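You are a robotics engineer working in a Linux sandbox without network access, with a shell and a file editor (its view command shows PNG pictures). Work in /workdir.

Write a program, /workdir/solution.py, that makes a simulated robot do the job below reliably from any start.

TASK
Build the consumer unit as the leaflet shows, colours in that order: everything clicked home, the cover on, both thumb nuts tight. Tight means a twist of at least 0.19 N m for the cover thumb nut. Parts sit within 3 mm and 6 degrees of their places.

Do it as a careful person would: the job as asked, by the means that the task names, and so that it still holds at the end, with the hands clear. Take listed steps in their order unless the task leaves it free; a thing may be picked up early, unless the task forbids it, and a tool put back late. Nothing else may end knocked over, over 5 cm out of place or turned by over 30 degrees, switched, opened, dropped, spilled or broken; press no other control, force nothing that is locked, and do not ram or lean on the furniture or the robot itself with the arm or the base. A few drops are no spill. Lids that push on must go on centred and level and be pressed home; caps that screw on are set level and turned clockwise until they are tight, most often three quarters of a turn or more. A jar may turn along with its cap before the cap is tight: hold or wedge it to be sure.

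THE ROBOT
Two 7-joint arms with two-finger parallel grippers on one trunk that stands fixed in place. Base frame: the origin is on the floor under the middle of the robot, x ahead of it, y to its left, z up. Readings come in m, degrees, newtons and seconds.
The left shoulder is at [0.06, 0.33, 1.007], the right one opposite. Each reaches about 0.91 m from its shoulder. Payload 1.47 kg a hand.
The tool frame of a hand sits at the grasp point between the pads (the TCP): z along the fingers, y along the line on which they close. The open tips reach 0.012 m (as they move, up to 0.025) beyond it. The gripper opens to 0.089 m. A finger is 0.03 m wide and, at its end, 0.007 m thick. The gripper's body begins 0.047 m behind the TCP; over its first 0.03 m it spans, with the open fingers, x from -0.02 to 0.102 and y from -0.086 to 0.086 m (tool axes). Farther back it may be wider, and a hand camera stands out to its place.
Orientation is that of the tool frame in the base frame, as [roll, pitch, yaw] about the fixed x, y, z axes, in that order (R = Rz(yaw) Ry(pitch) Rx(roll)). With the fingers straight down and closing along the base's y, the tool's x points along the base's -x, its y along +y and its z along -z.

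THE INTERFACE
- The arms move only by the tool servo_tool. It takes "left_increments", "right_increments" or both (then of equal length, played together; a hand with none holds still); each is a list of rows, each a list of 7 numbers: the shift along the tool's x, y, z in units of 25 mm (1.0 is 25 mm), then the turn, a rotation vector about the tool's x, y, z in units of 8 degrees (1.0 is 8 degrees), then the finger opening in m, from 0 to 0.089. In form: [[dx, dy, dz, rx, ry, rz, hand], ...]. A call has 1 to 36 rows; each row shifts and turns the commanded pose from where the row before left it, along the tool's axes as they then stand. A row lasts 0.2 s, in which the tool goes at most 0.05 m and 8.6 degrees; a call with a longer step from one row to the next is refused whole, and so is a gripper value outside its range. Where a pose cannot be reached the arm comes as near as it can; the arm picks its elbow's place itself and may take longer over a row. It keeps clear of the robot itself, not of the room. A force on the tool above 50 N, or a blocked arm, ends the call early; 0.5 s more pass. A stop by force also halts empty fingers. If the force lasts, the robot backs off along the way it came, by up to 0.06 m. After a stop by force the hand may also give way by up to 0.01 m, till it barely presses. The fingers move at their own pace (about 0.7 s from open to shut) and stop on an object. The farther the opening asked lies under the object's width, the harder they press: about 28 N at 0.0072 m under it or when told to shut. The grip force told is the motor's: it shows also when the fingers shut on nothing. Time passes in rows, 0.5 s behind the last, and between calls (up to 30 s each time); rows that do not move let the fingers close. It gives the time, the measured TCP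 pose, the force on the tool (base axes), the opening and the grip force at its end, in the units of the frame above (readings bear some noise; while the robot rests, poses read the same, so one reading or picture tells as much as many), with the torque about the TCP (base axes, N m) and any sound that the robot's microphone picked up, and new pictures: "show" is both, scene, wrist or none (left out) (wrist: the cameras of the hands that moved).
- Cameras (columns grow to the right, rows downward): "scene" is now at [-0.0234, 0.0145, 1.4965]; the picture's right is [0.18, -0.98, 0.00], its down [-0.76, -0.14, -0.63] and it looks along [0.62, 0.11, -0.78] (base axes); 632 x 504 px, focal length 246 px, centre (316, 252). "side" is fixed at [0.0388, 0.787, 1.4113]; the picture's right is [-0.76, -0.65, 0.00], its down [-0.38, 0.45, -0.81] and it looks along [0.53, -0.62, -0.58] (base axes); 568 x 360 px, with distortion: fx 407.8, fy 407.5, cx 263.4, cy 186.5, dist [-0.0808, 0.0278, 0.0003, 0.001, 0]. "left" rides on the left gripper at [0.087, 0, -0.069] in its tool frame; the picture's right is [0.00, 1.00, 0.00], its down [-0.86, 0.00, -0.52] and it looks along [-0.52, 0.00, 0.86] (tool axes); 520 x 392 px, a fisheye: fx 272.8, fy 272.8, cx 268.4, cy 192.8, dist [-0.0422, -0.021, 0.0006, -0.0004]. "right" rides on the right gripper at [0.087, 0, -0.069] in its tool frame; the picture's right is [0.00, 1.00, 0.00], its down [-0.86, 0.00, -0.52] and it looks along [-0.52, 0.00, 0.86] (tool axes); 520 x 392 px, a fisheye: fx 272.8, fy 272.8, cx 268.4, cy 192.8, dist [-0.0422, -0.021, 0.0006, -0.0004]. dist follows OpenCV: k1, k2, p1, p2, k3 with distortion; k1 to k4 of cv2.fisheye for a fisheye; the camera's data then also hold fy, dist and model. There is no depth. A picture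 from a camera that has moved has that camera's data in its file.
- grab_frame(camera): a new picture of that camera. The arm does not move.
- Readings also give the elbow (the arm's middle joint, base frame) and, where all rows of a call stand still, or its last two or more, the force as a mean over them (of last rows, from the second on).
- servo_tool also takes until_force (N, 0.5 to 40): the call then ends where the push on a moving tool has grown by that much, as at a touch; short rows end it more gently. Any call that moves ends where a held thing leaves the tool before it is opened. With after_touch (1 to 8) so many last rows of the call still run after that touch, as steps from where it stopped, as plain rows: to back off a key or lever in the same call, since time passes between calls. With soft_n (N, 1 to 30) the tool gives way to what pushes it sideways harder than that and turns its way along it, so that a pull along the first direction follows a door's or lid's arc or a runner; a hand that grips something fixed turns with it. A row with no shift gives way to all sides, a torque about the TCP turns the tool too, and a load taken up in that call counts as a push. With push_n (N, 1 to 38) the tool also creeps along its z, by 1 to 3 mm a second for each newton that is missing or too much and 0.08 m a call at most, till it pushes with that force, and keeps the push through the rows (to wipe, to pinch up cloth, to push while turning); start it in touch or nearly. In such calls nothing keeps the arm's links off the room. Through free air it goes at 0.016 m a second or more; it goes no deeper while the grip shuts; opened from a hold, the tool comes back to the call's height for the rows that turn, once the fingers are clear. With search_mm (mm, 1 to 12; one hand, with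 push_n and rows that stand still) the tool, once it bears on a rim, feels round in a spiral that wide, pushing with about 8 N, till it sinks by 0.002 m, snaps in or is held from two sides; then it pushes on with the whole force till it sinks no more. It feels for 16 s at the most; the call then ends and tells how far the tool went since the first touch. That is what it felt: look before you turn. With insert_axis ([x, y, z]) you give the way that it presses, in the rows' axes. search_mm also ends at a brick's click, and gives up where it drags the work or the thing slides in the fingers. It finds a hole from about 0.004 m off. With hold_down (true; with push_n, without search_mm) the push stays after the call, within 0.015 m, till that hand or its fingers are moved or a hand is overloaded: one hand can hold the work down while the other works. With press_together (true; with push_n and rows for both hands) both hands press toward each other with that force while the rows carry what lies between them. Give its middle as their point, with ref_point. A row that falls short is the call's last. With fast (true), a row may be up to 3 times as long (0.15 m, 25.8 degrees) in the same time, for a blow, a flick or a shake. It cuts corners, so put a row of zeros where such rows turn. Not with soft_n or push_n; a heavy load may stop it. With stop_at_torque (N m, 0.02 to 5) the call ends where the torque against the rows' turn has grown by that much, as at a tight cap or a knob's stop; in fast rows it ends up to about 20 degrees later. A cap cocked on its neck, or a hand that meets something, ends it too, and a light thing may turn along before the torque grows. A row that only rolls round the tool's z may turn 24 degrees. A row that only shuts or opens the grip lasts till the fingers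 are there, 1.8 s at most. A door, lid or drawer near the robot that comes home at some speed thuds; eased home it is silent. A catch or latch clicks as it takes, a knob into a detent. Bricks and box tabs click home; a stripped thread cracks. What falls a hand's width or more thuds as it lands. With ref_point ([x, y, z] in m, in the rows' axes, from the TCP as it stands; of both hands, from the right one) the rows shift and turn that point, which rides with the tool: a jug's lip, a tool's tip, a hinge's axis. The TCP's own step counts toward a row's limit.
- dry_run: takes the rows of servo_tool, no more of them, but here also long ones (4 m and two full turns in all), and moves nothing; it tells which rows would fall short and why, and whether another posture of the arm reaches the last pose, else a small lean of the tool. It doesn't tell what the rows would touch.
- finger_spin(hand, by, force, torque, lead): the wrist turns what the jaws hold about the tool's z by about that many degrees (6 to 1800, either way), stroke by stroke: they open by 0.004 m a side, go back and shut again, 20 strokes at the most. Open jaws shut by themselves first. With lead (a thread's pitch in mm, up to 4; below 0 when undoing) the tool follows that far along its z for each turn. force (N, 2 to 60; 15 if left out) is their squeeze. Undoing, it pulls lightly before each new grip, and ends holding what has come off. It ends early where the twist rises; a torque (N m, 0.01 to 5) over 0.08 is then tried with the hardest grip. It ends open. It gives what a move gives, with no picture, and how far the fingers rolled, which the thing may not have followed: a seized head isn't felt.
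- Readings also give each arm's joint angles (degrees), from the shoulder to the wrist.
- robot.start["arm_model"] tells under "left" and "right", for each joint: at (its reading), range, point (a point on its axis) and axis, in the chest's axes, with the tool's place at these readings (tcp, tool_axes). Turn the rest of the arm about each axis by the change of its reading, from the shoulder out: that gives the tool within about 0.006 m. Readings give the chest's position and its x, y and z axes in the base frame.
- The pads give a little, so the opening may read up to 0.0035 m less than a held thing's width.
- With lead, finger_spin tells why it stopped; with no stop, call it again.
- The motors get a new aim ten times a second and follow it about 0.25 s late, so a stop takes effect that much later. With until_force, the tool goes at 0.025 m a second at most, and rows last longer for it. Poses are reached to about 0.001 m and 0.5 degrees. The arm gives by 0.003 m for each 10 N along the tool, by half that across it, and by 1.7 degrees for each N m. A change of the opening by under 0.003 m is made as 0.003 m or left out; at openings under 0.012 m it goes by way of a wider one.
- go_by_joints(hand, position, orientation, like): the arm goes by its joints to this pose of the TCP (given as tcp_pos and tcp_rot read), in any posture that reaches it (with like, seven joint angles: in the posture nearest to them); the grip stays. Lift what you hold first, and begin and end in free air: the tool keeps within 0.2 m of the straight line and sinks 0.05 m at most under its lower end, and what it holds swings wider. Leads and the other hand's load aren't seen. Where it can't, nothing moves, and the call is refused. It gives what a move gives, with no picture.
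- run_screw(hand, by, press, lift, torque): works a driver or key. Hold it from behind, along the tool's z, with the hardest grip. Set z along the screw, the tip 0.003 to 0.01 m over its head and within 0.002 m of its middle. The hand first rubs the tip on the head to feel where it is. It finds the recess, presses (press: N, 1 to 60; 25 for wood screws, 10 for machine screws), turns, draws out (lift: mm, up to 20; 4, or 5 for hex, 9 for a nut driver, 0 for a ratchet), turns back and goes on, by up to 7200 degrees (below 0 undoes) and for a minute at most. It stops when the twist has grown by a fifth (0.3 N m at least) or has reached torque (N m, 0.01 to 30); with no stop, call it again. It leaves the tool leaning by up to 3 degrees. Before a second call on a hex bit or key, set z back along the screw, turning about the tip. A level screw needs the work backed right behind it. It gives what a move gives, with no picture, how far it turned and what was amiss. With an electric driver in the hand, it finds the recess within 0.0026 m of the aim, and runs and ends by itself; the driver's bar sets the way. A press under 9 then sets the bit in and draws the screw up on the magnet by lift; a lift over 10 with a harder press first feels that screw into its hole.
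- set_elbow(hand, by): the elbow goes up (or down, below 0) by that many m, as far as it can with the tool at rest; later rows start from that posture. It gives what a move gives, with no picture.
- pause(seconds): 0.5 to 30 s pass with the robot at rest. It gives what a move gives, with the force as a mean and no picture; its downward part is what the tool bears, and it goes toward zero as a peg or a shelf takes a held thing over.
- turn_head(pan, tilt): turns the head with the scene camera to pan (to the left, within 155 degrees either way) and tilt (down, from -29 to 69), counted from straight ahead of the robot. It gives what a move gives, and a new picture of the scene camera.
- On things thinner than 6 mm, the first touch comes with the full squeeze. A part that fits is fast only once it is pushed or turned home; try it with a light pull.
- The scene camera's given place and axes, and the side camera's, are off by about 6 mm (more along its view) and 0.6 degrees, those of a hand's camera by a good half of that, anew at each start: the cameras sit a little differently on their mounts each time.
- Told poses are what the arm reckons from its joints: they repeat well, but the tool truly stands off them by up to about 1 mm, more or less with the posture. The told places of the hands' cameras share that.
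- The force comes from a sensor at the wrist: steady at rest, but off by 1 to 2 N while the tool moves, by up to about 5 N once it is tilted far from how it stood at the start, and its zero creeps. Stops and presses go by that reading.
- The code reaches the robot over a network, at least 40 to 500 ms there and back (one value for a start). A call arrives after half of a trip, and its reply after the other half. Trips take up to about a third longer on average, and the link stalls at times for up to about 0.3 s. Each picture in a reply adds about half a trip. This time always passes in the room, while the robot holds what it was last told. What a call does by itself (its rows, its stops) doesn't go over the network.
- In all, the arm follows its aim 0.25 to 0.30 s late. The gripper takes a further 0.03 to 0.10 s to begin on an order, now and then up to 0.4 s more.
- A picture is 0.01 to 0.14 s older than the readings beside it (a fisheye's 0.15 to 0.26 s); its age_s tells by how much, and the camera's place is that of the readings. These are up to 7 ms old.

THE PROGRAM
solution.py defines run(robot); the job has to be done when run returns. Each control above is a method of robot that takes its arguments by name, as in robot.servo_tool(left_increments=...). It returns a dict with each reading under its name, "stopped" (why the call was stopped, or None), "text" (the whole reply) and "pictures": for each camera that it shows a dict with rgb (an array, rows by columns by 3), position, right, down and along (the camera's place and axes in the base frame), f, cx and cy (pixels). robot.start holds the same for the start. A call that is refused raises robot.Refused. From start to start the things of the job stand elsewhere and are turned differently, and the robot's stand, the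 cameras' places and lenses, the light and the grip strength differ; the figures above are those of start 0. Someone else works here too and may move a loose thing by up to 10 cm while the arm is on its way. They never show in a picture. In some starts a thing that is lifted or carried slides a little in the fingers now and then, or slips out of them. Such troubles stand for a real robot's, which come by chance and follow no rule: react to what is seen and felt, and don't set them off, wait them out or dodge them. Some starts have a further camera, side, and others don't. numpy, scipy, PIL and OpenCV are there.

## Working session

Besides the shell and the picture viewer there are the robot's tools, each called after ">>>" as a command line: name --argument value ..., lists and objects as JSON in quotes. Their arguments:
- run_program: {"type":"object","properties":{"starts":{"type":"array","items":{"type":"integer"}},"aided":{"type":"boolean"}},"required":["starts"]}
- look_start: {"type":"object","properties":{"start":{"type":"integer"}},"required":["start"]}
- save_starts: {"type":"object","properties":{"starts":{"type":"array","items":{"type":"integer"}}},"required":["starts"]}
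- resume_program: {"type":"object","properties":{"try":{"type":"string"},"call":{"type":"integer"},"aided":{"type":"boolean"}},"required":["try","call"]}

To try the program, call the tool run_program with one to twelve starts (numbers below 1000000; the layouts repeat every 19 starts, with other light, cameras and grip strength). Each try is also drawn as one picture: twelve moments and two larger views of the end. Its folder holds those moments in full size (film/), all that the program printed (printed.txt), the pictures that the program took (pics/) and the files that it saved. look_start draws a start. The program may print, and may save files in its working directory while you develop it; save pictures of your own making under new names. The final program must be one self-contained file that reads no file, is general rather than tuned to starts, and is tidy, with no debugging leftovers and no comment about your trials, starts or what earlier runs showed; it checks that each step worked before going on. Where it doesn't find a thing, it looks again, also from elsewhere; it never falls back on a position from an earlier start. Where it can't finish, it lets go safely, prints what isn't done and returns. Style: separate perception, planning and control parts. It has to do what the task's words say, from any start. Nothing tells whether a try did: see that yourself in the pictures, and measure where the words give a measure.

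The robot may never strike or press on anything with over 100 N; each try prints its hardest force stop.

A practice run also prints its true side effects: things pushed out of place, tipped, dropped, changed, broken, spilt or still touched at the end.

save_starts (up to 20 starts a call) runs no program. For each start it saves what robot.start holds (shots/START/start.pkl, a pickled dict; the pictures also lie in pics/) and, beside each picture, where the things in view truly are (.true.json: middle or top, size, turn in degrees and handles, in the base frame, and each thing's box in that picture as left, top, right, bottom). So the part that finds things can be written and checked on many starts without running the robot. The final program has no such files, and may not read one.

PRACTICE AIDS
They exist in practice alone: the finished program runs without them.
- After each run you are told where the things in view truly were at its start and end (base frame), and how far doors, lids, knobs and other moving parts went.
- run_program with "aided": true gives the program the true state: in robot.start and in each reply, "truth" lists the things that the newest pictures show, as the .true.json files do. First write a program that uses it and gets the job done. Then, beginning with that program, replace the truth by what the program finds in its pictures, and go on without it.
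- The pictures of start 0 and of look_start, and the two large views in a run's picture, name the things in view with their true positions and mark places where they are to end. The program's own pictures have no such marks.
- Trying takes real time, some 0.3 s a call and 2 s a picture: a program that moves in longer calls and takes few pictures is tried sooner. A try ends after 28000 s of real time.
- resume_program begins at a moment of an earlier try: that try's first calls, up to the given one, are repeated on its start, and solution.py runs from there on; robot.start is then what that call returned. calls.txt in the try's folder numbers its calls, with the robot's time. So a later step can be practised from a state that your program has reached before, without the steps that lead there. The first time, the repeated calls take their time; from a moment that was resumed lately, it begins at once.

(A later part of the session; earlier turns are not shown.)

```bash
cd /workdir && cat dev/debug.py dev/mk.py dev/brief.py dev/ins.py dev/truth_of.py dev/ed.py dev/lib.py
```

```text
# ---- development wrapper
import pickle, base64, time, traceback
np.set_printoptions(precision=1, suppress=True, linewidth=200)
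LOG = open('log.txt', 'w')
def log(*a): print(*a, file=LOG, flush=True)
KINDS = {k.name: k for k in list(globals().values()) if isinstance(k, Kind)}
class Spy:
    def __init__(s, robot, n0): s.r, s.n, s.clock, s.start, s.Refused, s.last = robot, n0, 0, robot.start, robot.Refused, None
    def __getattr__(s, name):
        f = getattr(s.r, name)
        def g(**kw):
            s.n += 1
            try: r = f(**kw)
            except s.Refused as e: log('      #%d %s REFUSED' % (s.n, name), str(e)[:200]); raise
            if 'clock' in r: s.clock = r['clock']; s.last = r
            extra = [l[:150] for l in r['text'].split('\n') if l and not l.startswith(('clock', 'left_', 'right_', 'chest', 'head pan', 'left joints', 'right joints', 'every row', 'truth', 'stops so far')) and 'as much as was asked' not in l]
            if extra: log('      #%d %s' % (s.n, name), extra)
            return r
        return g
def dump_state(A):
    sc = A.scene; things = (sc.base, sc.leaflet, *sc.parts)
    return dict(n=G['spy'].n, level=sc.level, table=sc.table, things=[(t.pose, t.fitted) for t in things], lost={things.index(t): v for t, v in sc.lost.items()},
                busy=A.hand and A.hand.side, hands={h: (x.aim, x.opening, x.camera.__dict__) for h, x in A.hands.items()})
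def load_state(A, S):
    sc = A.scene; things = (sc.base, sc.leaflet, *sc.parts); sc.level, sc.table = S['level'], S['table']
    for t, (p, f) in zip(things, S['things']): t.pose, t.fitted = p, f
    sc.lost = {things[i]: v for i, v in S['lost'].items()}; A.hand = A.hands.get(S['busy'])
    for h, (aim, op, cam) in S['hands'].items():
        x = A.hands[h]; x.aim, x.opening = aim, op; x.camera = Camera.__new__(Camera); x.camera.__dict__.update(cam)
def wrap(cls, name, before=None, after=None):
    f = getattr(cls, name) if not isinstance(cls, dict) else cls[name]
    def g(*a, **k):
        c = before(*a, **k) if before else None
        try: r = f(*a, **k)
        except Trouble as e:
            if not getattr(e, 'told', 0): log('   TROUBLE in', name, e); e.told = 1
            raise
        if after: after(c, r, *a, **k)
        return r
    if isinstance(cls, dict): cls[name] = g
    else: setattr(cls, name, g)
def delta(a, b):
    d = invert(a) @ b; return np.r_[d[:3, 3], rotation_vector(d)]
STATES, SHOTS, G = {}, [], {}
def b_plan(*a):
    G.pop('verbose', 0); STATES[G['spy'].n] = dump_state(G['A']); return time.process_time()
def a_plan(t, st, sc, kind, *r):
    G.pop('seat', 0); R = G['spy']
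    if st is None: return log('#%d NO PLAN' % R.n, kind.name)
    g = st.grasp; a, b = st.source @ g.tool, st.target @ g.tool
    log(f'#{R.n} t{R.clock:.0f} {st.part.kind.name} r{st.part.rest} {st.source[:2, 3].round()} {st.side} w{g.width:.0f} lean {lean_of(a):.0f}/{lean_of(b):.0f} roll {Posture(st.side, a).roll:.0f}/{Posture(st.side, b).roll:.0f}',
        'FINAL' if st.final else f'-> {st.target[:2, 3].round()}', 'tip', (g.tool @ shift(z=finger_reach(g.width)))[:3, 3], f'c{st.cost:.1f} cpu{time.process_time() - t:.1f}')
wrap(globals(), 'choose_step', b_plan, a_plan)
def a_snap(c, r, h):
    d = dict(r[0]); A = G['A']; d.update(hand=h.side, gap=r[1] / 1000, tag=h.robot.n, state=dump_state(A) if all(x.camera for x in A.hands.values()) else None, truth=h.robot.last.get('truth'),
        held=A.held and (A.scene.parts.index(A.held.part), A.held.grasp.tool, A.held.grasp.width))
    d['rgb'] = cv2.imencode('.png', d['rgb'])[1]; SHOTS.append(d)
wrap(Hand, 'snap', None, a_snap)
def a_swing(c, r, h, tool, joints, *a):
    if np.abs(h.joints - joints).max() > 12 or apart(h.pose, tool)[0] > 3: log('      swing #%d off' % h.robot.n, joints.round(), h.joints.round(), np.round(apart(h.pose, tool), 1))
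wrap(Hand, 'swing', None, a_swing)
wrap(Scene, 'check', lambda s, v, t: t.pose, lambda p, r, s, v, t: log('   check #%d' % G['spy'].n, 'lost' if t.pose is None else delta(p, t.pose), [x.kind.name for x in s.lost] or ''))
wrap(Scene, 'track_base', lambda s, v: s.base.pose, lambda p, r, s, v: log('   base #%d' % G['spy'].n, delta(p, s.base.pose)[[0, 1, 5]], s.base.pose[:2, 3]))
def a_feel(c, r, h, poses, force, stride=5):
    if 'seat' in G: log('     feel', force, r, G['A'].scene.base.pose[:3, :3].T @ (h.pose - G['seat'])[:3, 3], 'CLICK' * h.latched, 'gap %.1f' % h.gap)
    elif r and (force > 3 or abs(h.height_over(poses[-1]) - 10) > 1.5): log('     feel', force, 'stopped %.1f above' % h.height_over(poses[-1]))
wrap(Hand, 'feel', None, a_feel)
def a_tight(c, r, S, idle, readings): log('     tighten', r, 'stroke', G.get('strokes'), 'angle %.0f gap %.1f' % (S.angle, S.hand.gap), ' '.join('%.2f' % x for x in readings[c:]))
wrap(Screwing, 'tighten', lambda S, i, r: len(r), a_tight)
def a_turn(c, r, S, angle, *a, **k):
    if k: G['strokes'] += 1; G['nutlog'].append('%.0f/%.0f' % (np.linalg.norm(S.hand.force), S.hand.gap * 10 - 230))
wrap(Screwing, 'turn_to', None, a_turn)
wrap(Screwing, 'run', lambda S, t: G.update(strokes=0, nutlog=[], seat=S.seat), lambda c, r, S, t: log('     force/gap', *G['nutlog'], 't%.0f' % G['spy'].clock))
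def true_of(thing):
    c = [(np.array(t['centre']) * 1000 - thing.centre, t['tilt']) for t in G['spy'].last.get('truth', []) if thing.kind.name.split()[0] in t['name']]
    return min(c, key=lambda c: np.linalg.norm(c[0]), default='')
_support = support
def support(contours, pose):
    G['support'] = r = _support(contours, pose); return r
wrap(Scene, 'track_in_hand', None, lambda c, r, s, t, v, g: log('   inhand', delta(g.tool, invert(t.pose) @ v.tool), np.round(G['support'], 2), 'NONE' if r is None else 'used' * (r is not g.tool), 'true', *true_of(Thing(t.kind, v.tool @ invert(g.tool)))))
for fn in ('click_home', 'lower_over', 'press_home'):
    if fn in globals(): wrap(globals(), fn, lambda h, seat, *a: G.update(seat=seat), lambda *a: G.pop('seat', 0))
wrap(globals(), 'pick_up', lambda *a: G.pop('seat', 0), lambda c, r, h, tool, w: abs(h.gap - w) > 0.6 and log('   picked gap %.1f' % h.gap))
wrap(Assembly, 'press_on', lambda A, p: log('   press on', p.kind.name), lambda c, r, A, p: log('   pressed', A.hand.side, 'lean %.0f' % lean_of(A.hand.aim), r))
for fn in ('take', 'install', 'put_down', 'empty_hand', 'park'): wrap(Assembly, fn)
wrap(Assembly, 'find_again', lambda A, t: A.scene.lost.get(t), lambda c, r, A, t: log('   found again #%d' % G['spy'].n, t.kind.name, c is not None and c[:2, 3], '->', *([None] if t.pose is None else (t.centre, t.rest, 'flat' if t.lies_flat(A.scene.level) else t.pose[2, :3].round(2).tolist(), *true_of(t)))))
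wrap(FallenSearch, 'find', None, lambda c, r, F, *a: log('     fallen #%d %.2f' % (G['spy'].n, r[0]), Thing(F.kind, r[1]).centre, r[1][2, :3].round(2).tolist()))
def a_survey(c, r, A):
    sc = A.scene; log('survey: level', sc.level, 'base', sc.base.pose[:2, 3], 'missing', [t.kind.name for t in (sc.leaflet, *sc.parts) if t.pose is None], 'cpu %.0f' % time.process_time())
wrap(Assembly, 'survey', None, a_survey)
_init = Assembly.__init__
def init(A, robot):
    _init(A, robot); G['A'] = A
    if STATE: load_state(A, pickle.loads(base64.b64decode(STATE)))
Assembly.__init__ = init
_run = run
def run(robot):
    spy = G['spy'] = Spy(robot, N0)
    try: _run(spy)
    except Exception: log(traceback.format_exc()[-700:]); print('EXC', traceback.format_exc()[-100:])
    log('end #%d t%.0f cpu %.0f' % (spy.n, spy.clock, time.process_time()), 'loose', [p.kind.name for p in G['A'].scene.loose()])
    pickle.dump(STATES, open('states.pkl', 'wb')); pickle.dump(SHOTS, open('shots.pkl', 'wb'))
"""mk.py [run-folder call] [+extra.py]: builds solution.py with the development wrapper; 'final' builds it bare."""
import sys, glob, pickle, base64
src = ''.join(open(f).read() for f in sorted(glob.glob('/workdir/src/*.py')))
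args = [a for a in sys.argv[1:] if not a.startswith('+')]
if args != ['final']:
    state, n0 = None, 0
    if args:
        n0 = int(args[1]); S = pickle.load(open(f'/workdir/{args[0]}/states.pkl', 'rb'))[n0]; state = base64.b64encode(pickle.dumps(S)).decode()
    src += open('/workdir/dev/debug.py').read() + f'STATE, N0 = {state!r}, {n0}\n'
    src += ''.join(open(a[1:]).read() for a in sys.argv[1:] if a.startswith('+'))
compile(src, 'solution.py', 'exec'); open('/workdir/solution.py', 'w').write(src)
"""brief.py run...: the log without the uneventful lines"""
import sys, re, glob
for r in sys.argv[1:]:
  for f in sorted(glob.glob(f'/workdir/runs/{r}*/log.txt')):
    print('==', f.split('/')[-2]); blocks = re.split(r'\n(?=#|end |survey)', open(f).read())
    for b in blocks:
        if re.search('TROUBLE|NO PLAN|press on|lost|found again|stopped in|stopped .[lr]|pop|thud|crack|Trace|^end |used|out of reach|off .', b.replace('the torque grew', 'TG').replace('stopped in row', 'sir') if 'torque grew' in b else b) or b.count('feel') > 2:
            L = [re.sub(r' +', ' ', l).replace('; the commanded pose is now the measured one', '')[:150] for l in b.split('\n') if not re.match(r'\s+(base|check #\d+ \[.*\] $)|.*REFUSED|.*heard: snap.\]|.*torque grew', l)]
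            print(re.sub(r' c\d+.*cpu.*', '', L[0]), *L[1:], sep='\n  ')
"""ins.py regex runs...: the tries of each insertion"""
import sys, re, glob
for r in sys.argv[2:]:
  for f in sorted(glob.glob(f'/workdir/runs/{r}*/log.txt')):
    for b in re.split(r'\n(?=#|end |survey)', open(f).read()):
        h = b.split('\n')[0]
        if 'FINAL' not in h or not re.search(sys.argv[1], h): continue
        F = re.findall(r'feel (\S+) (\w+) \[(.*?)\] (CLICK)?', b)
        if not F: continue
        m = re.search(r't\d+ (\w+).*(left|right) w(\d+) lean \d+/(\d+) roll \S+/(\S+) .*tip \[(.*?)\]', h); ih = re.search(r'inhand \[(.*?)\].*?\] (\w*) ?true (\[.*?\])?', b); ba = re.search(r'base #\d+ \[(.*?)\]', b)
        sq = lambda s: ','.join(x.rstrip('.') for x in s.split())
        print(f.split('/')[-2][9:], m[1][:4], m[2][0], 'w' + m[3], 'L' + m[4], 'tip', sq(m[6]), 'ih', sq(ih[1]).rsplit(',', 3)[0] + ('U' if ih[2] else ''), 'b', sq(ba[1]).rsplit(',', 1)[0], '|', ' '.join(('F' if x[0] == '39.0' else '') + sq(x[2]) + ('*' if x[3] else '') for x in F[:5]), 'POP' * ('pop' in b))
"""truth_of.py run regex first last: the true state of some things at each picture"""
import sys, pickle, glob, re, numpy as np
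S = pickle.load(open(glob.glob(f'/workdir/runs/{sys.argv[1]}*')[0] + '/shots.pkl', 'rb')); last = {}
for d in S:
    if int(sys.argv[3]) <= d['tag'] <= int(sys.argv[4]):
        for t in d['truth'] or []:
            if re.search(sys.argv[2], t['name']):
                s = str({k: v for k, v in t.items() if k not in ('name', 'box', 'boxes', 'size', 'top', 'camera')})
                if last.get(t['name']) != s: print(d['tag'], t['name'], s[:200])
                last[t['name']] = s
def edit(path, *pairs):
    p = '/workdir/src/' + path if not path.startswith('/') else path
    s = open(p).read()
    for a, b in zip(pairs[::2], pairs[1::2]):
        assert s.count(a) == 1, (s.count(a), a)
        s = s.replace(a, b)
    open(p, 'w').write(s)
def between(path, a, b, new):
    p = '/workdir/src/' + path; s = open(p).read(); i = s.index(a); j = s.index(b, i + 1) if b else len(s)
    open(p, 'w').write(s[:i] + new + s[j:])
import sys, glob, pickle, time, re, os
_src = ''.join(open(f).read() for f in sorted(glob.glob('/workdir/src/*.py')))
open('/tmp/built.py', 'w').write(_src)
exec(compile(_src, '/tmp/built.py', 'exec'))
np.set_printoptions(precision=2, suppress=True, linewidth=200)
def load(s, path=None):
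    S = pickle.load(open(path or f'/workdir/data/s{s}.pkl', 'rb'))
    cams = {h: Camera([d for d in S if d['hand'] == h]) for h in ('left', 'right') if any(d['hand'] == h for d in S)}
    V = []
    for d in S:
        if d['hand'] not in cams: continue
        v = View(cams[d['hand']], d, d['gap'] * 1000); v.raw = d['rgb']; v.hand = d['hand']; v.tag = d['tag']; V.append(v)
    return cams, V
def truth(s):
    out = []; cur = None
    for l in open('/workdir/data/all.txt'):
        if l.startswith('=='): cur = int(l.split()[-1]); continue
        if cur == s % 19:
            m = re.match(r'\s*(.*?) (\[.*?\]) (\[.*?\]) (\S+) (\S+)', l)
            out.append((m[1], np.array(eval(m[2])) * 1000, float(m[4]), float(m[5])))
    return out
def overlay(v, things, sc=2, fingers=True):
    raw = v.raw if hasattr(v, 'raw') else np.clip(v.rgb * 220, 0, 255).astype(np.uint8)
    im = cv2.resize(raw[:, :, ::-1], None, fx=sc, fy=sc, interpolation=cv2.INTER_CUBIC).copy()
    if fingers:
        cs, _ = cv2.findContours(cv2.resize(v.clear, None, fx=sc, fy=sc).astype(np.uint8), cv2.RETR_LIST, cv2.CHAIN_APPROX_NONE); cv2.drawContours(im, cs, -1, (0, 255, 255), 1)
    for t in things:
        c = Contour(v, t, [o for o in things if o is not t])
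        if not len(c.points): continue
        for u, k in zip((c.project(t.pose)[0] + 0.5) * sc - 0.5, c.contrasting):
            cv2.circle(im, (int(u[0] * 16), int(u[1] * 16)), 10, (255, 0, 255) if k else (255, 255, 0), -1, cv2.LINE_AA, 4)
    return im
def sheet(ims, cols, fn):
    H = max(i.shape[0] for i in ims); W = max(i.shape[1] for i in ims)
    m = np.zeros((H * -(-len(ims) // cols), W * min(cols, len(ims)), 3), np.uint8)
    for j, i in enumerate(ims): m[j // cols * H:j // cols * H + i.shape[0], j % cols * W:j % cols * W + i.shape[1]] = i
    cv2.imwrite(fn, m)
KINDS = {k.name: k for k in list(globals().values()) if isinstance(k, Kind)}
def scene(s, views=True):
    T, m, tb = pickle.load(open(f'/workdir/data/scene{s}.pkl', 'rb')); sc = Scene(); sc.table = tb
    for t, (n, p) in zip((sc.base, sc.leaflet, *sc.parts), T): t.pose = p
    if not views: return sc
    cams, V = load(s)
    for h in cams: cams[h].mount = m[h]
    return sc, V
def shots(run):
    S = pickle.load(open(glob.glob(f'/workdir/runs/{run}*')[0] + '/shots.pkl', 'rb'))
    for d in S: d['rgb'] = cv2.imdecode(d['rgb'], 1)
    return {d['tag']: d for d in S}
def restore(S):
    sc = Scene(); things = (sc.base, sc.leaflet, *sc.parts); sc.level, sc.table = S['level'], S['table']
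    for t, (p, f) in zip(things, S['things']): t.pose, t.fitted = p, f
    cams = {}
    for h, (aim, op, cam) in S['hands'].items(): cams[h] = Camera.__new__(Camera); cams[h].__dict__.update(cam)
    return sc, cams
def view_of(d):
    sc, cams = restore(d['state']); v = View(cams[d['hand']], d, d['gap'] * 1000); v.raw = d['rgb']; v.hand = d['hand']; return sc, v
```

```bash
cd /workdir && ls runs | tail -32 | tr '\n' ' '; echo; python dev/ins.py 'surge|breaker|leak|main' 025 027 | grep -E 'L(20|30)|POP' | cut -c1-210
```

```text
020_start6 021_start6 022_start6 023_start6 024_start19 024_start22 024_start23 024_start24 024_start25 024_start28 025_start38 025_start39 025_start40 025_start41 025_start42 025_start43 025_start44 025_start45 025_start46 025_start47 025_start48 025_start49 026_start40 027_start62 027_start64 027_start65 027_start66 027_start67 027_start68 027_start69 027_start70 027_start71 
39 main r w45 L30 tip 11.7,0,54.7 ih -1.5,-0.1,-0 b 0.7,0.6 | 0.5,0.4,0.8 F0.4,0,-1.8* 
39 purp r w45 L10 tip 12,0,49.8 ih 0.1,-0.1,-0.6 b -0.1,0.1 | -0.5,-0.3,6.4 0,3,8.3 -0.7,1.9,8.2 -1.4,-0.7,7 -0.4,-0.9,6.5 POP
39 blue r w45 L30 tip 9.2,0,51.1 ih -1.9,-0.8,1.7 b -0.3,-0.1 | 0.5,0.1,5.4 F-1.3,0.7,-0.8* 
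40 surg r w45 L30 tip 9.2,0,51.1 ih -1.6,-0,-0.3 b 0.6,0.2 | -0.1,-0.8,4.4 F-0.1,-0.2,-1.4* 
40 eart r w45 L30 tip -0,0,58.4 ih 0.3,-0.2,0.4 b -0.4,-0.1 | 0.3,0,-0.4 F0.5,-0.5,-1.6* 
41 main l w45 L30 tip -8.3,0,56.8 ih -1.3,0.4,0.7 b 0.5,0 | -0.3,0.2,1.1 F0.6,0.2,-2* 
41 purp r w45 L20 tip 9.4,0,51.3 ih 0,-0.3,-0.3 b 0.2,-0.1 | 0.3,0.3,4.1 F-1.1,0.9,-1.5* 
42 eart r w45 L30 tip -0,0,58.4 ih 0.3,-0.3,-1.3 b -0.9,-0.2 | 0.6,0.1,1.3 F1,-0.2,-1.7* 
43 main l w45 L20 tip -14.3,0,50.9 ih -2.9,0.4,3.6 b 0.8,0.6 | -0.6,0.5,0.4 F-1.3,0.2,-1.3* 
44 surg l w45 L30 tip 8.2,0,49.4 ih -1,0,-0.8U b -0.1,-0.4 | 0.6,0.4,4.3 F0.8,0.2,-1* 
44 yell r w45 L20 tip 10,0,53 ih -0,-0.3,-1.2 b -1,-0.7 | -0.1,0.6,4.5 F-0.3,0.9,-1.2* 
47 surg r w45 L30 tip 9.2,0,51.1 ih -1.7,-0.3,-1.2U b -0.6,2.8 | 0.1,-0.5,8.5 -0,2.4,12.9* 556.4,-151.1,-52.6 556.5,-150.1,-58.3 POP
62 main l w45 L20 tip -14.3,0,50.9 ih -0.5,0.5,-0 b 0.4,0.4 | -0.2,0.2,0.9 F0.1,-0.1,-0.3* 
62 surg r w45 L30 tip 9.2,0,51.1 ih -3.9,0.2,-1.1U b -1,-0 | 0.5,0.1,4.6 F-4.4,0.6,-1.2* 1.5,0.7,-0 F4.8,1.8,-0.7 0.5,0.9,0.3 POP
62 eart r w45 L30 tip -0,0,58.4 ih -0.4,-0.2,-0.3 b -0,0 | -0.2,-0.4,3.5 F-1.7,0.1,-1.1* 
64 surg r w45 L30 tip 9.2,0,51.1 ih -1.2,-0.1,-2U b -1.6,-0.3 | -0.6,-0.1,-0.6* F-1.5,0.2,-2.5* 
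65 surg r w45 L30 tip 9.2,0,51.1 ih -0.5,-0.2,-1.1U b -0.6,0.4 | -0.2,-0.5,2.9 F-1.1,-0.1,-2.2* 
66 surg r w45 L30 tip 9.2,0,51.1 ih 0.2,0.1,-1.8 b 0.1,-0.8 | 0.3,-0.9,3.8 F-3.1,0.1,-2* 0.9,0.4,-0.2 F-0.3,0.3,-0.2 0.2,1.1,0.9 POP
66 purp l w45 L0 tip 12.4,0,50 ih 0.3,0.2,-0.6 b 0.1,-0.3 | 0.4,-0.6,7 1,-0.3,-0.2* F2.1,-0.2,-0.4* 0.5,0.2,-0.3 F0.2,0.5,-0 POP
67 surg r w45 L30 tip 9.2,0,51.1 ih -0.4,0,-2.2U b -0.7,0.2 | 0.1,0.3,4.2 F-5.4,0.6,-2.2* 1.3,0.3,0.3 F5.9,1.7,-0.3 0.4,0.7,0.3 POP
68 main r w45 L30 tip -0,0,58.4 ih 0.3,-0.1,-0.4 b -0.1,0.1 | 0.4,0.3,0.5 F0.1,0.4,-2.2* 
```

```bash
cd /workdir && cat dev/plan_all.py; cat src/d_search.py
```

```text
"""plan_all.py mincost layouts...: plans whole jobs offline, flights included."""
exec(open('dev/lib.py').read())
def desc(st):
    g=st.grasp; a=st.source@g.tool; b=st.target@g.tool
    return f"{st.side[0].upper()} w{g.width:.0f} lean{lean_of(a):.0f}/{lean_of(b):.0f} roll{Posture(st.side,a).roll:.0f}/{Posture(st.side,b).roll:.0f}" + ('' if st.final else f' ->{st.target[:2,3].round()}')
class Fake:
    def __init__(s,side): s.side=side; s.aim=PARKING[side]; s.joints=Posture(side,s.aim).joints(); s.opening=0; s.top=0
    def move(s,poses,stride=0):
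        for p in poses:
            j=solve_joints(s.side,p,s.joints)
            if j is None: raise Trouble(f'leg unreachable {p[:3,3].round()} {s.joints.round()}')
            s.joints,s.aim=j,p
    def swing(s,t,j): s.aim,s.joints=t,j; s.top=max(s.top,t[2,3])
LAST=[]
_fl=Airspace.flight
def flight(s,j,a,b):
    LAST[:]=[j.round(),a[:3,3].round(),b[:3,3].round(),round(float(lean_of(a))),round(float(lean_of(b))),Posture(s.side,b).roll.round()]; r=_fl(s,j,a,b)
    return r
Airspace.flight=flight
def act(A,st):
    h=A.use(st.side); g=st.grasp; op=opening_for(g.width); tool=st.source@g.tool
    look=A.airspace(op).above(tool@shift(z=-HOVER)); A.fly(look,A.airspace(op,over_all=apart(h.aim,look)[0]>150)); h.opening=op
    a=A.airspace(op); A.fly(a.above(tool),a); h.move(a.way_down(h.aim,tool)); A.held=st; h.opening=g.width-9; h.top=0
    tool=st.target@g.tool; a=A.airspace(); A.fly(a.above(tool),a); h.move(a.way_down(h.aim,tool)); h.opening=op
    return h.top
for s in map(int,sys.argv[2:]):
    sc=scene(s,False); t0=time.time(); n=0
    A=Assembly.__new__(Assembly); A.scene=sc; A.hands={h:Fake(h) for h in SHOULDERS}; A.hand=A.held=None
    for kind,place in BUILD:
        goal=sc.base.pose@place; t=time.time()
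        c=[p for p in sc.loose(kind) if p.pose is not None]
        if not c: print('  missing',kind.name); continue
        line=[]; r=None; first=0
        for k in range(7):
            st=choose_step(sc,kind,goal,[])
            if not st: line.append('NO PLAN'); c[0].pose=goal; c[0].fitted=True; first=99; break
            n+=1; first=max(first,st.cost+20*(st.part.kind is not kind))
            if r is None: r=(st.part.rest, st.part.pose[:2,3].round())
            line.append(('' if st.part.kind is kind else f'[{st.part.kind.name}] ')+desc(st))
            try:
                top=act(A,st)
                if top>1010: line.append(f'HIGH {top:.0f}'); first=99
            except Trouble as e:
                import traceback; line.append(f'TROUBLE {e} held={bool(A.held)} ' + '>'.join(f.name for f in traceback.extract_tb(e.__traceback__)) + str(LAST)); first=99; first=99; A.hands={h:Fake(h) for h in SHOULDERS}; A.hand=None
            A.held=None; st.part.pose=st.target
            if st.final: st.part.fitted=True; break
        if first>float(sys.argv[1]) or kind.name==os.environ.get('K'): print(f'  {kind.name[:9]:9} {r} c{first:.1f} t{time.time()-t:.1f}', ' | '.join(line))
    print('layout',s,'steps',n,'time',round(time.time()-t0),flush=True)

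# ======================================================================================================
# Perception: finding things
# ======================================================================================================

WORK_AREA = np.array([[330.0, -680.0], [1010.0, 720.0]])
SIX_WAYS_UP = np.array([turn(X, 0), turn(X, 180), *(turn(axis, 90) for axis in (X, -X, Y, -Y))])


@lru_cache(maxsize=None)
def template(kind, rest):
    """What a kind looks like from above: layers of (height, colour, points), and points round its foot."""
    shape = Shape([solid.moved(kind.rests[rest]) for solid in (kind.distant or kind.shape).solids])
    spacing, gap = max(1.5, shape.radius / 40), max(4.0, shape.radius / 12)
    low, high = shape.corners.min(0) - 2 * gap, shape.corners.max(0) + 2 * gap
    xs, ys = (np.arange(low[i], high[i], spacing) for i in (0, 1))
    spots, sky = grid(xs, ys), 1e5 * Z
    rays = unit(np.c_[spots, np.zeros(len(spots))] - sky)
    depth, colour, _ = shape.cast(sky, rays)
    covered = np.isfinite(depth)
    height = (sky + rays * np.where(covered, depth, 0)[:, None])[:, 2]
    band = np.round(height / max(5, shape.radius / 10))
    layers = []
    for key in np.unique(np.c_[band, colour][covered], axis=0):
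        members = covered & (band == key[0]) & (colour == key[1])
        if members.sum() > 5 and height[members].mean() < 100:
            layers.append((height[members].mean(), int(key[1]), spots[members]))
    outside = cv2.distanceTransform((~covered).reshape(len(xs), -1).astype(np.uint8), cv2.DIST_L2, 3) * spacing
    return layers, spots[(outside.ravel() > gap) & (outside.ravel() < 2 * gap)]


def best_views(views, point, count):
    """The views that show a point most plainly."""
    def merit(view):
        offset = view.eye - point
        around = point + np.array([[0, 0, 0], [25, 0, 0], [-25, 0, 0], [0, 25, 0], [0, -25, 0]])
        return view.shows(view.pixels(around)).mean() * offset[2] / np.linalg.norm(offset) ** 2.5
    return [view for view in sorted(views, key=merit, reverse=True)[:count] if merit(view) > 0]


class Search:
    """Looks in some views for things that those known so far do not explain."""

    def __init__(self, views, known, level):
        self.views, self.known, self.level = views, [], level
        self.depth, self.explained = {}, {}
        for view in views:
            self.depth[view] = np.full(view.clear[::2, ::2].shape, 1e4, np.float32)
            self.explained[view] = likeness(colour_features(view.rgb), TABLE).astype(np.float32)
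        for thing in known:
            self.add(thing)

    def add(self, thing):
        self.known.append(thing)
        for view in self.views:
            depth = self.depth[view]
            pixels = grid(*map(np.arange, depth.shape))[:, ::-1] * 2 + 0.5
            distance = thing.cast(view.eye, view.rays(pixels))[0].reshape(depth.shape)
            np.minimum(depth, distance, out=depth, casting='unsafe')
            grown = cv2.dilate(np.isfinite(distance).astype(np.uint8), np.ones((3, 3), np.uint8))
            covered = cv2.resize(grown, view.clear.shape[::-1], interpolation=cv2.INTER_NEAREST) > 0
            features = colour_features(view.rgb[covered])
            colours = {solid.colour for solid in thing.kind.shape.solids}
            fits = np.max([likeness(features, colour) for colour in colours], 0)
            self.explained[view][covered] = np.maximum(self.explained[view][covered], fits)

    def looks(self, views, points):
        """For each view: the pixels of some points, and how plainly it shows them (zero if hidden)."""
        for view in views:
            offset, pixels = view.eye - points, view.pixels(points)
            distance = np.linalg.norm(offset, axis=1)
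            plain = view.shows(pixels) & (distance < sample(self.depth[view], (pixels - 0.5) / 2) + 4)
            yield view, pixels, plain * (np.maximum(offset[:, 2], 0) / distance) ** 3 * (300 / distance) ** 2

    def evidence(self, views, points, colour):
        """How much better a colour at each point explains the views than what is known, from -1 to 1."""
        total, weight = np.zeros(len(points)), np.full(len(points), 0.1)
        for view, pixels, plain in self.looks(views, points):
            seen = plain > 0
            gain = likeness(view.features(pixels[seen]), colour, True) - sample(self.explained[view], pixels[seen])
            total[seen] += plain[seen] * gain
            weight += plain
        return total / weight

    def vacancy(self, views, points):
        """How surely some view sees past each point, from 0 to 1; a half where none shows it."""
        best, seen = np.zeros(len(points)), np.zeros(len(points), bool)
        for view, pixels, plain in self.looks(views, points):
            best = np.maximum(best, (plain > 0) * sample(self.explained[view], pixels))
            seen |= plain > 0
        return np.where(seen, best, 0.5)

    def lattice(self, area, step):
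        xs, ys = (np.arange(area[0][i], area[1][i], step) for i in (0, 1))
        return grid(xs, ys), (len(xs), len(ys))

    def table_outline(self):
        """The corners of the convex region that has the table's colour."""
        spots, size = self.lattice(WORK_AREA + [[-60, -150], [0, 150]], 4)
        total, weight = np.zeros(len(spots)), np.full(len(spots), 1e-3)
        for view, pixels, plain in self.looks(self.views, np.c_[spots, np.full(len(spots), self.level)]):
            total += plain * likeness(view.features(pixels), TABLE)
            weight += plain
        brown = (total / weight > 0.6).reshape(size).astype(np.uint8)
        brown = cv2.morphologyEx(brown, cv2.MORPH_OPEN, np.ones((9, 9), np.uint8))
        _, labels, stats, _ = cv2.connectedComponentsWithStats(brown)
        large = (stats[labels, cv2.CC_STAT_AREA] > 1500) & (brown > 0)
        return cv2.convexHull(spots[large.ravel()].astype(np.float32))[:, 0]

    def seeds(self, kind, rest, area, count):
        """Places where a kind's telling colour shows up unexplained at the right height."""
        height, colour, _ = max(template(kind, rest)[0], key=lambda layer: (layer[1] not in (WHITE, SCREWS), len(layer[2])))
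        spots, size = self.lattice(area, 4)
        points = np.c_[spots, np.full(len(spots), self.level + height)]
        gain = np.maximum(self.evidence(self.views, points, colour), 0).reshape(size)
        spot = cv2.GaussianBlur(gain, (0, 0), 1.3) - 1.2 * cv2.GaussianBlur(gain, (0, 0), 8)
        peaks = np.flatnonzero((spot == cv2.dilate(spot, np.ones((11, 11)))) & (spot > 0.08))
        peaks = peaks[np.argsort(-spot.flat[peaks])[:count]]
        return [(spot.flat[peak], spots[peak]) for peak in peaks]

    def match(self, kind, rest, area, views):
        """The best pose of a kind in one of its rests with its middle in an area, and the score of that."""
        layers, foot = template(kind, rest)
        step = max(2.0, kind.shape.radius / 25)
        half = int(np.linalg.norm(foot, axis=1).max() / step) + 1
        spots, size = self.lattice(area + np.array([[-half * step], [half * step]]), step)
        shares = np.sqrt([len(points) for _, _, points in layers])
        terms = [(self.evidence(views, np.c_[spots, np.full(len(spots), self.level + height)], colour), points, share)
                 for (height, colour, points), share in zip(layers, shares / shares.sum())]
        terms.append((self.vacancy(views, np.c_[spots, np.full(len(spots), self.level)]) - 1, foot, 0.6))
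        best = (-np.inf, None)
        for yaw in np.arange(0, 360 if rest else kind.symmetry or 1, 80 / half):
            score, turned = 0, turn(Z, yaw)[:2, :2]
            for values, points, share in terms:
                kernel = np.zeros((2 * half + 1,) * 2, np.float32)
                np.add.at(kernel, tuple(np.round(points @ turned.T / step + half).astype(int).T), share / len(points))
                score = score + cv2.matchTemplate(values.reshape(size).astype(np.float32), kernel, cv2.TM_CCORR)
            if score.max() > best[0]:
                place = area[0] + step * np.array(np.unravel_index(score.argmax(), score.shape))
                best = score.max(), shift(*place, self.level) @ turn(Z, yaw) @ kind.rests[rest]
        return best

    def find_large(self, kind, area=WORK_AREA):
        """The likeliest pose of a large thing anywhere in an area, and its score."""
        return self.match(kind, 0, area, self.views)

    def find_small(self, kind, area=WORK_AREA):
        """The likeliest pose of a small part in an area that the edges bear out, and its score."""
        candidates = []
        seeds = [(strength, rest, spot) for rest in range(1 + len(kind.tilts))
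                 for strength, spot in self.seeds(kind, rest, area, 5)]
        for strength, rest, spot in sorted(seeds, key=lambda seed: -seed[0]):
            if candidates and max(c[0] for c in candidates) > 0.6 and strength < 0.6 * max(s[0] for s in seeds):
                break
            views = best_views(self.views, np.append(spot, self.level + 20), 5)
            slack = 0.6 * kind.shape.radius
            candidates.append((*self.match(kind, rest, np.array([spot - slack, spot + slack]), views), views))
        best = (0, None)
        for score, pose, views in sorted(candidates, key=lambda c: -c[0])[:4]:
            if score > max(best[0], 0.1):
                thing = Thing(kind, pose)
                share, count = fit_standing(thing, views[:4], self.known, COARSE[2:] * 2 + FINE)
                if count > 10 and score * share > best[0]:
                    best = score * share, thing.pose
        return best


@lru_cache(maxsize=None)
def surface(kind):
    """Points on the faces of a kind that can be seen, from its middle, with their normals and colours."""
    chance, shape, found = np.random.default_rng(0), kind.shape, []
    for eye in shape.centre + 5 * shape.radius * unit(chance.normal(size=(200, 3))):
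        rays = unit(chance.uniform(shape.corners.min(0), shape.corners.max(0), (2, 3)) - eye)
        found += [(eye + depth * ray - shape.centre, normal, colour)
                  for ray, depth, colour, normal in zip(rays, *shape.cast(eye, rays)) if np.isfinite(depth)]
    return [np.array(column[:220]) for column in zip(*found)]


class FallenSearch:
    """Looks for a part that may lie any way up and on top of anything, by trying and improving many poses.

    The poses that it tries are those of the part's middle.
    """

    def __init__(self, kind, views, known, level):
        self.kind, self.views, self.known, self.level = kind, views, known, level
        self.relief, self.chance = Relief(known), np.random.default_rng(0)
        self.points, self.normals, colours = surface(kind)
        self.colours, self.paints = np.unique(colours, return_inverse=True)
        self.weights = np.where(colours == WHITE, 0.4, 1.0)
        self.outline = kind.shape.edge_samples(kind.shape.radius / 3)[0] - kind.shape.centre
        self.outline = self.outline[::1 + len(self.outline) // 150]
        self.maps = [self.gains(view) for view in views]

    def gains(self, view):
        """For every other pixel: the distance of the known things, and how much better each colour explains it."""
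        rows, columns = (np.arange(0.5, size, 2) for size in view.clear.shape)
        pixels = grid(rows, columns)[:, ::-1]
        depth, colour, normal, _ = (a.reshape(len(rows), len(columns), -1) for a in view.render(self.known, pixels))
        pixels = pixels.reshape(len(rows), -1, 2)
        features, faces = view.features(pixels), (2 * colour + (normal[..., 2:] > 0.8))[..., 0]
        explained = likeness(features, TABLE)
        for face in np.unique(faces):
            near = cv2.dilate((faces == face).astype(np.uint8), np.ones((3, 3), np.uint8))
            explained = np.maximum(explained, near * likeness(features, face // 2, face % 2))
        gains = [[np.maximum(likeness(features, colour, on_top), likeness(features, DULLED.get(colour, colour), on_top))
                  - explained for on_top in (False, True)] for colour in self.colours]
        return depth[..., 0], np.array(gains) * view.shows(pixels)

    def evidence(self, points, normals, paints):
        """The mean gain over the views for bits of surface, each weighed by how squarely it faces the view."""
        total = 0
        for view, (depth, gains) in zip(self.views, self.maps):
            offset, pixels = view.eye - points, view.pixels(points) / 2
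            distance = np.sqrt(dot(offset, offset))
            rows, columns = (pixels[..., 1 - i].clip(0, depth.shape[i] - 1).astype(int) for i in (0, 1))
            facing = np.maximum(dot(normals, offset), 0) / distance * (distance < depth[rows, columns] + 3)
            total = total + facing * gains[paints, (normals[..., 2] > 0.8).astype(int), rows, columns]
        return total / len(self.views)

    def gaps(self, poses):
        """How far each pose hovers over what is known, and how far it is above the table."""
        points = carry(poses, self.outline)
        return self.relief.headroom(points, 2), points[..., 2].min(-1) - self.level

    def scores(self, poses):
        over_things, over_table = self.gaps(poses)
        misfit = np.maximum(np.minimum(over_things, over_table), np.maximum(-over_table, 0))
        normals = self.normals @ poses[..., :3, :3].swapaxes(-1, -2)
        gain = self.evidence(carry(poses, self.points), normals, self.paints) @ self.weights / self.weights.sum()
        return 4 * np.maximum(gain, 0) / (1 + (misfit / (3 + self.kind.shape.radius / 12)) ** 2)

    def shaken(self, poses, distance, angles):
        """Some poses, each shifted and turned by chance; angles are the spreads about the three axes of the room."""
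        moved, size = poses.copy(), poses.shape[:-2]
        turns = Rotation.from_rotvec(self.chance.normal(0, angles, (*size, 3)).reshape(-1, 3), degrees=True)
        moved[..., :3, :3] = turns.as_matrix().reshape(*size, 3, 3) @ poses[..., :3, :3]
        moved[..., :3, 3] += self.chance.normal(0, distance, (*size, 3))
        return moved

    def first_guesses(self, area, last, freedom):
        """Poses that put the part's telling colour where that shows up, and poses near its last one."""
        paint, heights = np.bincount(self.paints, self.weights ** 4).argmax(), np.arange(4, 80, 8)
        spots = grid(*(np.arange(area[0][i], area[1][i], 4) for i in (0, 1)), heights[heights < 2 * self.kind.shape.radius])
        spots[:, 2] += np.maximum(self.relief.heights(spots, 2), self.level)
        odds = np.maximum(self.evidence(spots, unit(np.tile(X + 5 * Z, (len(spots), 1))), paint), 1e-3) ** 4
        poses = self.shaken(self.chance.choice(SIX_WAYS_UP, 6000), 0, freedom * [30, 30, 200])
        marks = self.chance.choice(self.points[self.paints == paint], len(poses))
        poses[:, :3, 3] = self.chance.choice(spots, len(poses), p=odds / odds.sum()) - dot(poses[:, :3, :3], marks[:, None])
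        if freedom.all():
            poses[:2000] = self.shaken(np.tile(last @ shift(*self.kind.shape.centre), (2000, 1, 1)), 15, 6)
        poses[:, 2, 3] -= in_batches(lambda some: np.minimum(*self.gaps(some)), poses, 300)
        return poses

    def improved(self, poses, freedom):
        """The best poses that some guesses lead to, as far as they differ from each other."""
        radius, distinct = self.kind.shape.radius, []
        poses = poses[np.argsort(-in_batches(self.scores, poses, 300))[:80]]
        for reach in np.geomspace(1, 0.15, 16):
            trials = self.shaken(poses[:, None].repeat(12, 1), reach * (2 + radius / 25), freedom * reach * min(15, 600 / radius))
            trials[:, 0] = poses
            poses = trials[np.arange(len(poses)), self.scores(trials).argmax(1)]
        for pose in poses[np.argsort(-self.scores(poses))]:
            twins = alike(self.kind, pose)
            if all(np.linalg.norm((twins - other)[:, :3] * [15, 15, 15, 1], axis=(1, 2)).min() > 9 for other in distinct):
                distinct.append(pose)
        return distinct

    def fitted(self, start, freedom):
        """How well the edges and colours bear out a pose once it is fitted, and the part's pose then."""
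        thing, centred = Thing(self.kind), shift(*self.kind.shape.centre)

        def apply(values):
            thing.pose = shift(*start[:3, 3]) @ nudge(values) @ shift(*-start[:3, 3]) @ start @ invert(centred)

        contours = fit(thing, self.views[:4], self.known, apply, [5, 5, 5, *(8 * freedom + 1e-3)], COARSE[1:] * 2 + FINE)
        sharp = np.concatenate([contour.sharp(thing.pose) for contour in contours] + [[False]])
        return support(contours, thing.pose)[0] * sharp.mean() * self.scores(thing.pose @ centred), thing.pose

    def find(self, area, last):
        """The likeliest pose of the part in an area, and its score. To lie level is likelier than to lean."""
        found = []
        for freedom, odds in ((Z, 1.0), (np.ones(3), 0.7)):
            for start in self.improved(self.first_guesses(area, last, freedom), freedom)[:6]:
                score, pose = self.fitted(start, freedom)
                found.append((odds * score, pose))
        return max(found, key=lambda item: item[0])
```

```bash
cd /workdir && cat runs/02[457]*/log.txt | grep -o "heard: [^']*" | sed 's/[0-9.]\+/N/g' | sort | uniq -c | sort -rn | head -30; python dev/ins.py 'surge|breaker|leak|main' 027 | cut -c1-170 | awk -F'|' '{print $1 "|" $2}' | sed 's/ tip [^ ]*//; s/ b [^ ]*//' | head -90
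```

```text
    119 heard: snap
      6 heard: pop
      4 heard: pop, snap
      2 heard: thud
      1 heard: snap, snap
62 main l w45 L20 ih -0.5,0.5,-0 | -0.2,0.2,0.9 F0.1,-0.1,-0.3* 
62 surg r w45 L30 ih -3.9,0.2,-1.1U | 0.5,0.1,4.6 F-4.4,0.6,-1.2* 1.5,0.7,-0 F4.8,1.8,-0.7 0.5,0.9,0.3 POP
62 eart r w45 L30 ih -0.4,-0.2,-0.3 | -0.2,-0.4,3.5 F-1.7,0.1,-1.1* 
62 purp l w45 L0 ih 0.3,0.4,-1.1 | 0.9,0.2,5.2 F1.9,0.1,-0.6* 
62 purp r w45 L0 ih 0,0.2,-0.9 | -0.6,-0.2,4.9 F-0.4,0.2,-0.5* 
62 blue r w45 L0 ih -1,0,-1.1U | -0.9,-0.1,4.2 F-1,0,-1.4* 
62 yell r w45 L0 ih -2.2,-0.4,1 | -0.1,0.2,5.5 F-0.4,-0.1,-0.1* 
62 gree r w45 L0 ih 0,0.1,-1 | -0.4,-0,0.6* F-0.6,-0,-0.4* 
62 gree r w45 L0 ih -0.4,0.1,-0.9 | -0.8,0.2,5 F-0.8,0.5,-0.3* 
64 main l w45 L0 ih -0.3,-1.4,1.2U | -1.2,0.5,2 F-0.6,1.3,0.4* 
64 surg r w45 L30 ih -1.2,-0.1,-2U | -0.6,-0.1,-0.6* F-1.5,0.2,-2.5* 
64 eart r w45 L0 ih 1,-0.2,-1.2 | -0.8,0.1,1.2 F-1.6,0.4,0.1* 
64 purp r w45 L0 ih -0.8,-0.3,-1.3 | -0.1,-0.1,4.3 F-0.3,0.4,-0.2* 
64 purp r w45 L0 ih -2.2,-0.2,-8.1U | -0.4,-0.2,4.1 F-2.3,0.8,-5.5* 
64 blue r w45 L0 ih -0.2,-0.1,-1.4 | -0.3,0.6,3.1 F-0.7,0.5,-0.1* 
64 yell r w45 L0 ih -0.9,-0.5,-1.1 | -0.3,0.6,7.3 -0.1,0.6,-0.3* F-0.1,0.7,-0.4* 
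64 gree r w45 L0 ih -1.4,-0.6,-0.6U | -0.6,0.5,4.5 F-1.1,1,-0.6* 
64 gree r w45 L0 ih -0.4,-0.3,-1 | -0.3,0.2,5.2 F-0.5,0.5,-0.3* 
65 main l w45 L0 ih 0.1,-0.7,-0.1U | 0.3,0.3,0.6 F0.4,0.2,-0.5* 
65 surg r w45 L30 ih -0.5,-0.2,-1.1U | -0.2,-0.5,2.9 F-1.1,-0.1,-2.2* 
65 eart r w45 L0 ih -0.3,-0.4,-0.8U | -0.5,0,0.2 F-0,0.1,-0.8* 
65 purp r w45 L0 ih -0.7,-0.5,-1.3 | 0.2,-0.1,4.4 F-0.2,0.1,-0.5* 
65 purp r w45 L0 ih -0.5,-0.3,-1.6U | -0.2,-0,3.3 F-0.9,-0,-1.7* 
65 blue r w45 L0 ih -0.4,-0.4,-1.1U | -0.8,-0.3,3.7 F-0.7,0.2,-1.5* 
65 yell r w45 L0 ih -1.1,-0.5,-1.1U | 0.3,-0.2,2.5 F0.2,0.3,-1.8* 
65 gree r w45 L0 ih -0.8,-0.8,0.1U | -0.8,-0.3,-0.3* F-1,0,-0.4* 
65 gree r w45 L0 ih 0,-0.3,-0.9U | -0.8,-0.2,3.6 F-0.5,0,-1.5* 
66 main l w45 L0 ih 0.2,-0.6,-0.4 | 0,-0.1,1 F-0.3,-0.7,-0.2* 
66 surg r w45 L30 ih 0.2,0.1,-1.8 | 0.3,-0.9,3.8 F-3.1,0.1,-2* 0.9,0.4,-0.2 F-0.3,0.3,-0.2 0.2,1.1,0.9 POP
66 eart l w45 L0 ih 0.8,-0.2,-1.1 | -0.6,-0.3,1.4 F-1.4,-0.6,-0.3* 
66 purp l w45 L0 ih 0.3,0.2,-0.6 | 0.4,-0.6,7 1,-0.3,-0.2* F2.1,-0.2,-0.4* 0.5,0.2,-0.3 F0.2,0.5,-0 POP
66 purp r w45 L10 ih -0.8,-0,-0.7 | -0.8,-0.8,4 F-1.8,0.4,-1.9* 
66 blue l w45 L0 ih -0.2,0.1,-0.1 | 1.3,-0.4,4.7 F1.5,-0.4,-0.6* 
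66 yell r w45 L0 ih -0.7,-0.2,-0.1 | -1,-1.1,-1.1* F-0.9,-1.2,-1.3* 
66 gree r w45 L0 ih -1,-0.3,-0.5 | -0.4,-0.7,3.9 F-0.1,-0.6,-1.1* 
66 gree r w45 L0 ih -1,0,-0.8 | -0.6,-1,4.3 F-0.6,-0.4,-1.2* 
67 main r w45 L0 ih 0.1,-0.2,-0.8 | -0.3,-0.3,1.1 F-0.1,0.3,-0.7* 
67 surg r w45 L30 ih -0.4,0,-2.2U | 0.1,0.3,4.2 F-5.4,0.6,-2.2* 1.3,0.3,0.3 F5.9,1.7,-0.3 0.4,0.7,0.3 POP
67 eart r w45 L0 ih -0.4,-0.1,-0.6 | 0.5,-0,0.6 F0.5,0.5,-0.8* 
67 purp r w45 L0 ih 0.5,-0.2,-0.7 | -0.3,-0.1,3.6 F-0.4,0.3,-0.8* 
67 purp r w45 L0 ih 0.7,-0.2,-0.4 | -0.8,0.6,-0.8* F-0.7,0.7,-0.9* 
67 blue r w45 L0 ih 0,-0.1,-0.9 | -0.3,0.4,7 -0.2,0.5,2.8 F-0.1,0.4,-0.8* 
67 yell r w45 L0 ih -0.7,-0.4,-7U | -0.4,0.5,3.2 F-1.4,0.7,-7.9* 
67 gree r w45 L0 ih 0.5,-0.1,-0.8 | 0,0.4,4.5 F-0.2,0.7,-1.1* 
67 gree r w45 L0 ih 0.8,-0.3,-0.4 | -0.5,0.1,5.6 F-0.5,0.7,-1* 
68 main r w45 L30 ih 0.3,-0.1,-0.4 | 0.4,0.3,0.5 F0.1,0.4,-2.2* 
68 surg l w45 L0 ih -1.2,-1.4,0.9 | 1,-0.3,-0.8* F1.2,-0.1,-1* 
68 eart l w45 L0 ih -0.3,-0.5,-0.3 | 0,-0.2,0.7 F-0.3,-0.2,-0.6* 
68 purp r w45 L0 ih 0.6,-0.4,-0.3U | 0.1,-0,3.8 F0.2,0.2,-2.2* 
68 purp r w45 L0 ih 0,-0.4,-0.8U | -0.5,-0.1,3.2 F-0.3,0.5,-2.6* 
68 blue r w45 L0 ih 0.4,-0.4,-0.6 | 0.2,-0.2,6.5 -0.6,0,3.1 F0.1,0,-1.6* 
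68 yell r w45 L0 ih 0.5,-0.6,-1.2 | -0.3,0.1,4.4 F-1.2,0.1,-1.8* 
68 gree r w45 L0 ih 0.2,-0.4,0.1U | 0.1,-0.1,4.8 F-0.2,0.4,-1.6* 
68 gree r w45 L0 ih -0.1,-0.2,-0.3U | 0.7,0.1,3 F0.5,0.3,-2* 
69 main l w45 L0 ih 0.1,-0.7,-0.1U | 0.3,0.3,0.7 F0.3,0.2,-0.6* 
69 surg l w45 L0 ih 0,-0.6,-0.5 | 0.7,-0.4,2.6 F1.3,-0.2,-0.6* 
69 eart l w45 L0 ih 0.2,-0.2,-0.3 | 0.5,0.3,0.9 F0.7,-0.1,-0.5* 
69 purp l w45 L10 ih -0.1,0.2,-0.3 | 0.4,-0.3,6.6 0.2,-0.1,3.7 F-0,-0.3,-0.6* 
69 purp r w45 L10 ih -0.1,-0.1,-0.9 | 0.2,-0.5,2.7 F-1.2,0.1,-1* 
69 blue l w45 L0 ih 0.2,0.3,-0.4 | 0.5,-0.4,-0.6* F0.7,-0.3,-0.7* 
69 yell r w45 L0 ih -0.5,-0.2,-0.6 | -0.4,-0.4,4.2 F0,0.2,-1.1* 
69 gree r w45 L0 ih -0.2,-0.1,-1 | -0.6,-0.3,4.9 F-0.7,-0.1,-0.9* 
69 gree r w45 L0 ih 0.1,-0.1,-1 | -0.4,-0.2,3.8 F-1.2,-0.4,-1.2* 
70 main l w45 L0 ih -0.8,0.2,-5.8U | 0.1,-0.4,1.8 F1,0.1,-6.2* 
70 surg l w45 L0 ih 0.1,0.1,-0.4 | 0.4,-0.1,3.8 F0.4,-0,-0.6* 
70 eart l w45 L0 ih -0.2,-0.1,0.1 | 0.4,-0.1,0.6 F0.2,-0.1,-0.4* 
70 purp l w45 L0 ih -0.3,-0,-0.8 | 0.7,0.3,3.7 F0.7,0.3,-0.5* 
70 purp l w45 L10 ih -0.4,-0.1,-0.1 | 0.3,-0.1,-0.2* F0.3,0.1,-0.4* 
70 blue r w45 L10 ih 0.2,0.1,0.7 | -0.2,0.2,6.9 -0.5,0.8,-0.5* F-0.6,0.9,-0.5* 
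70 yell r w45 L10 ih -0.8,-0.1,1.3 | 0.4,0.2,7.1 0,0.5,-0.2* F0.2,0.7,-0.4* 
70 gree l w45 L0 ih 0.4,0,-0.6 | 0.7,-0.2,3.7 F1.2,-0.2,-0.5* 
70 gree l w45 L0 ih 0.2,0,-0.4 | 0.8,0.1,-0.7* F1.2,0.2,-0.8* 
71 main l w45 L0 ih -1.4,-1.1,-2.6U | 0.2,-0.8,11.9 -0.6,-1.8,11.9 1.1,-0.9,11.7 0.4,0.9,11.7 -0.6,-0.8,11.8 
```

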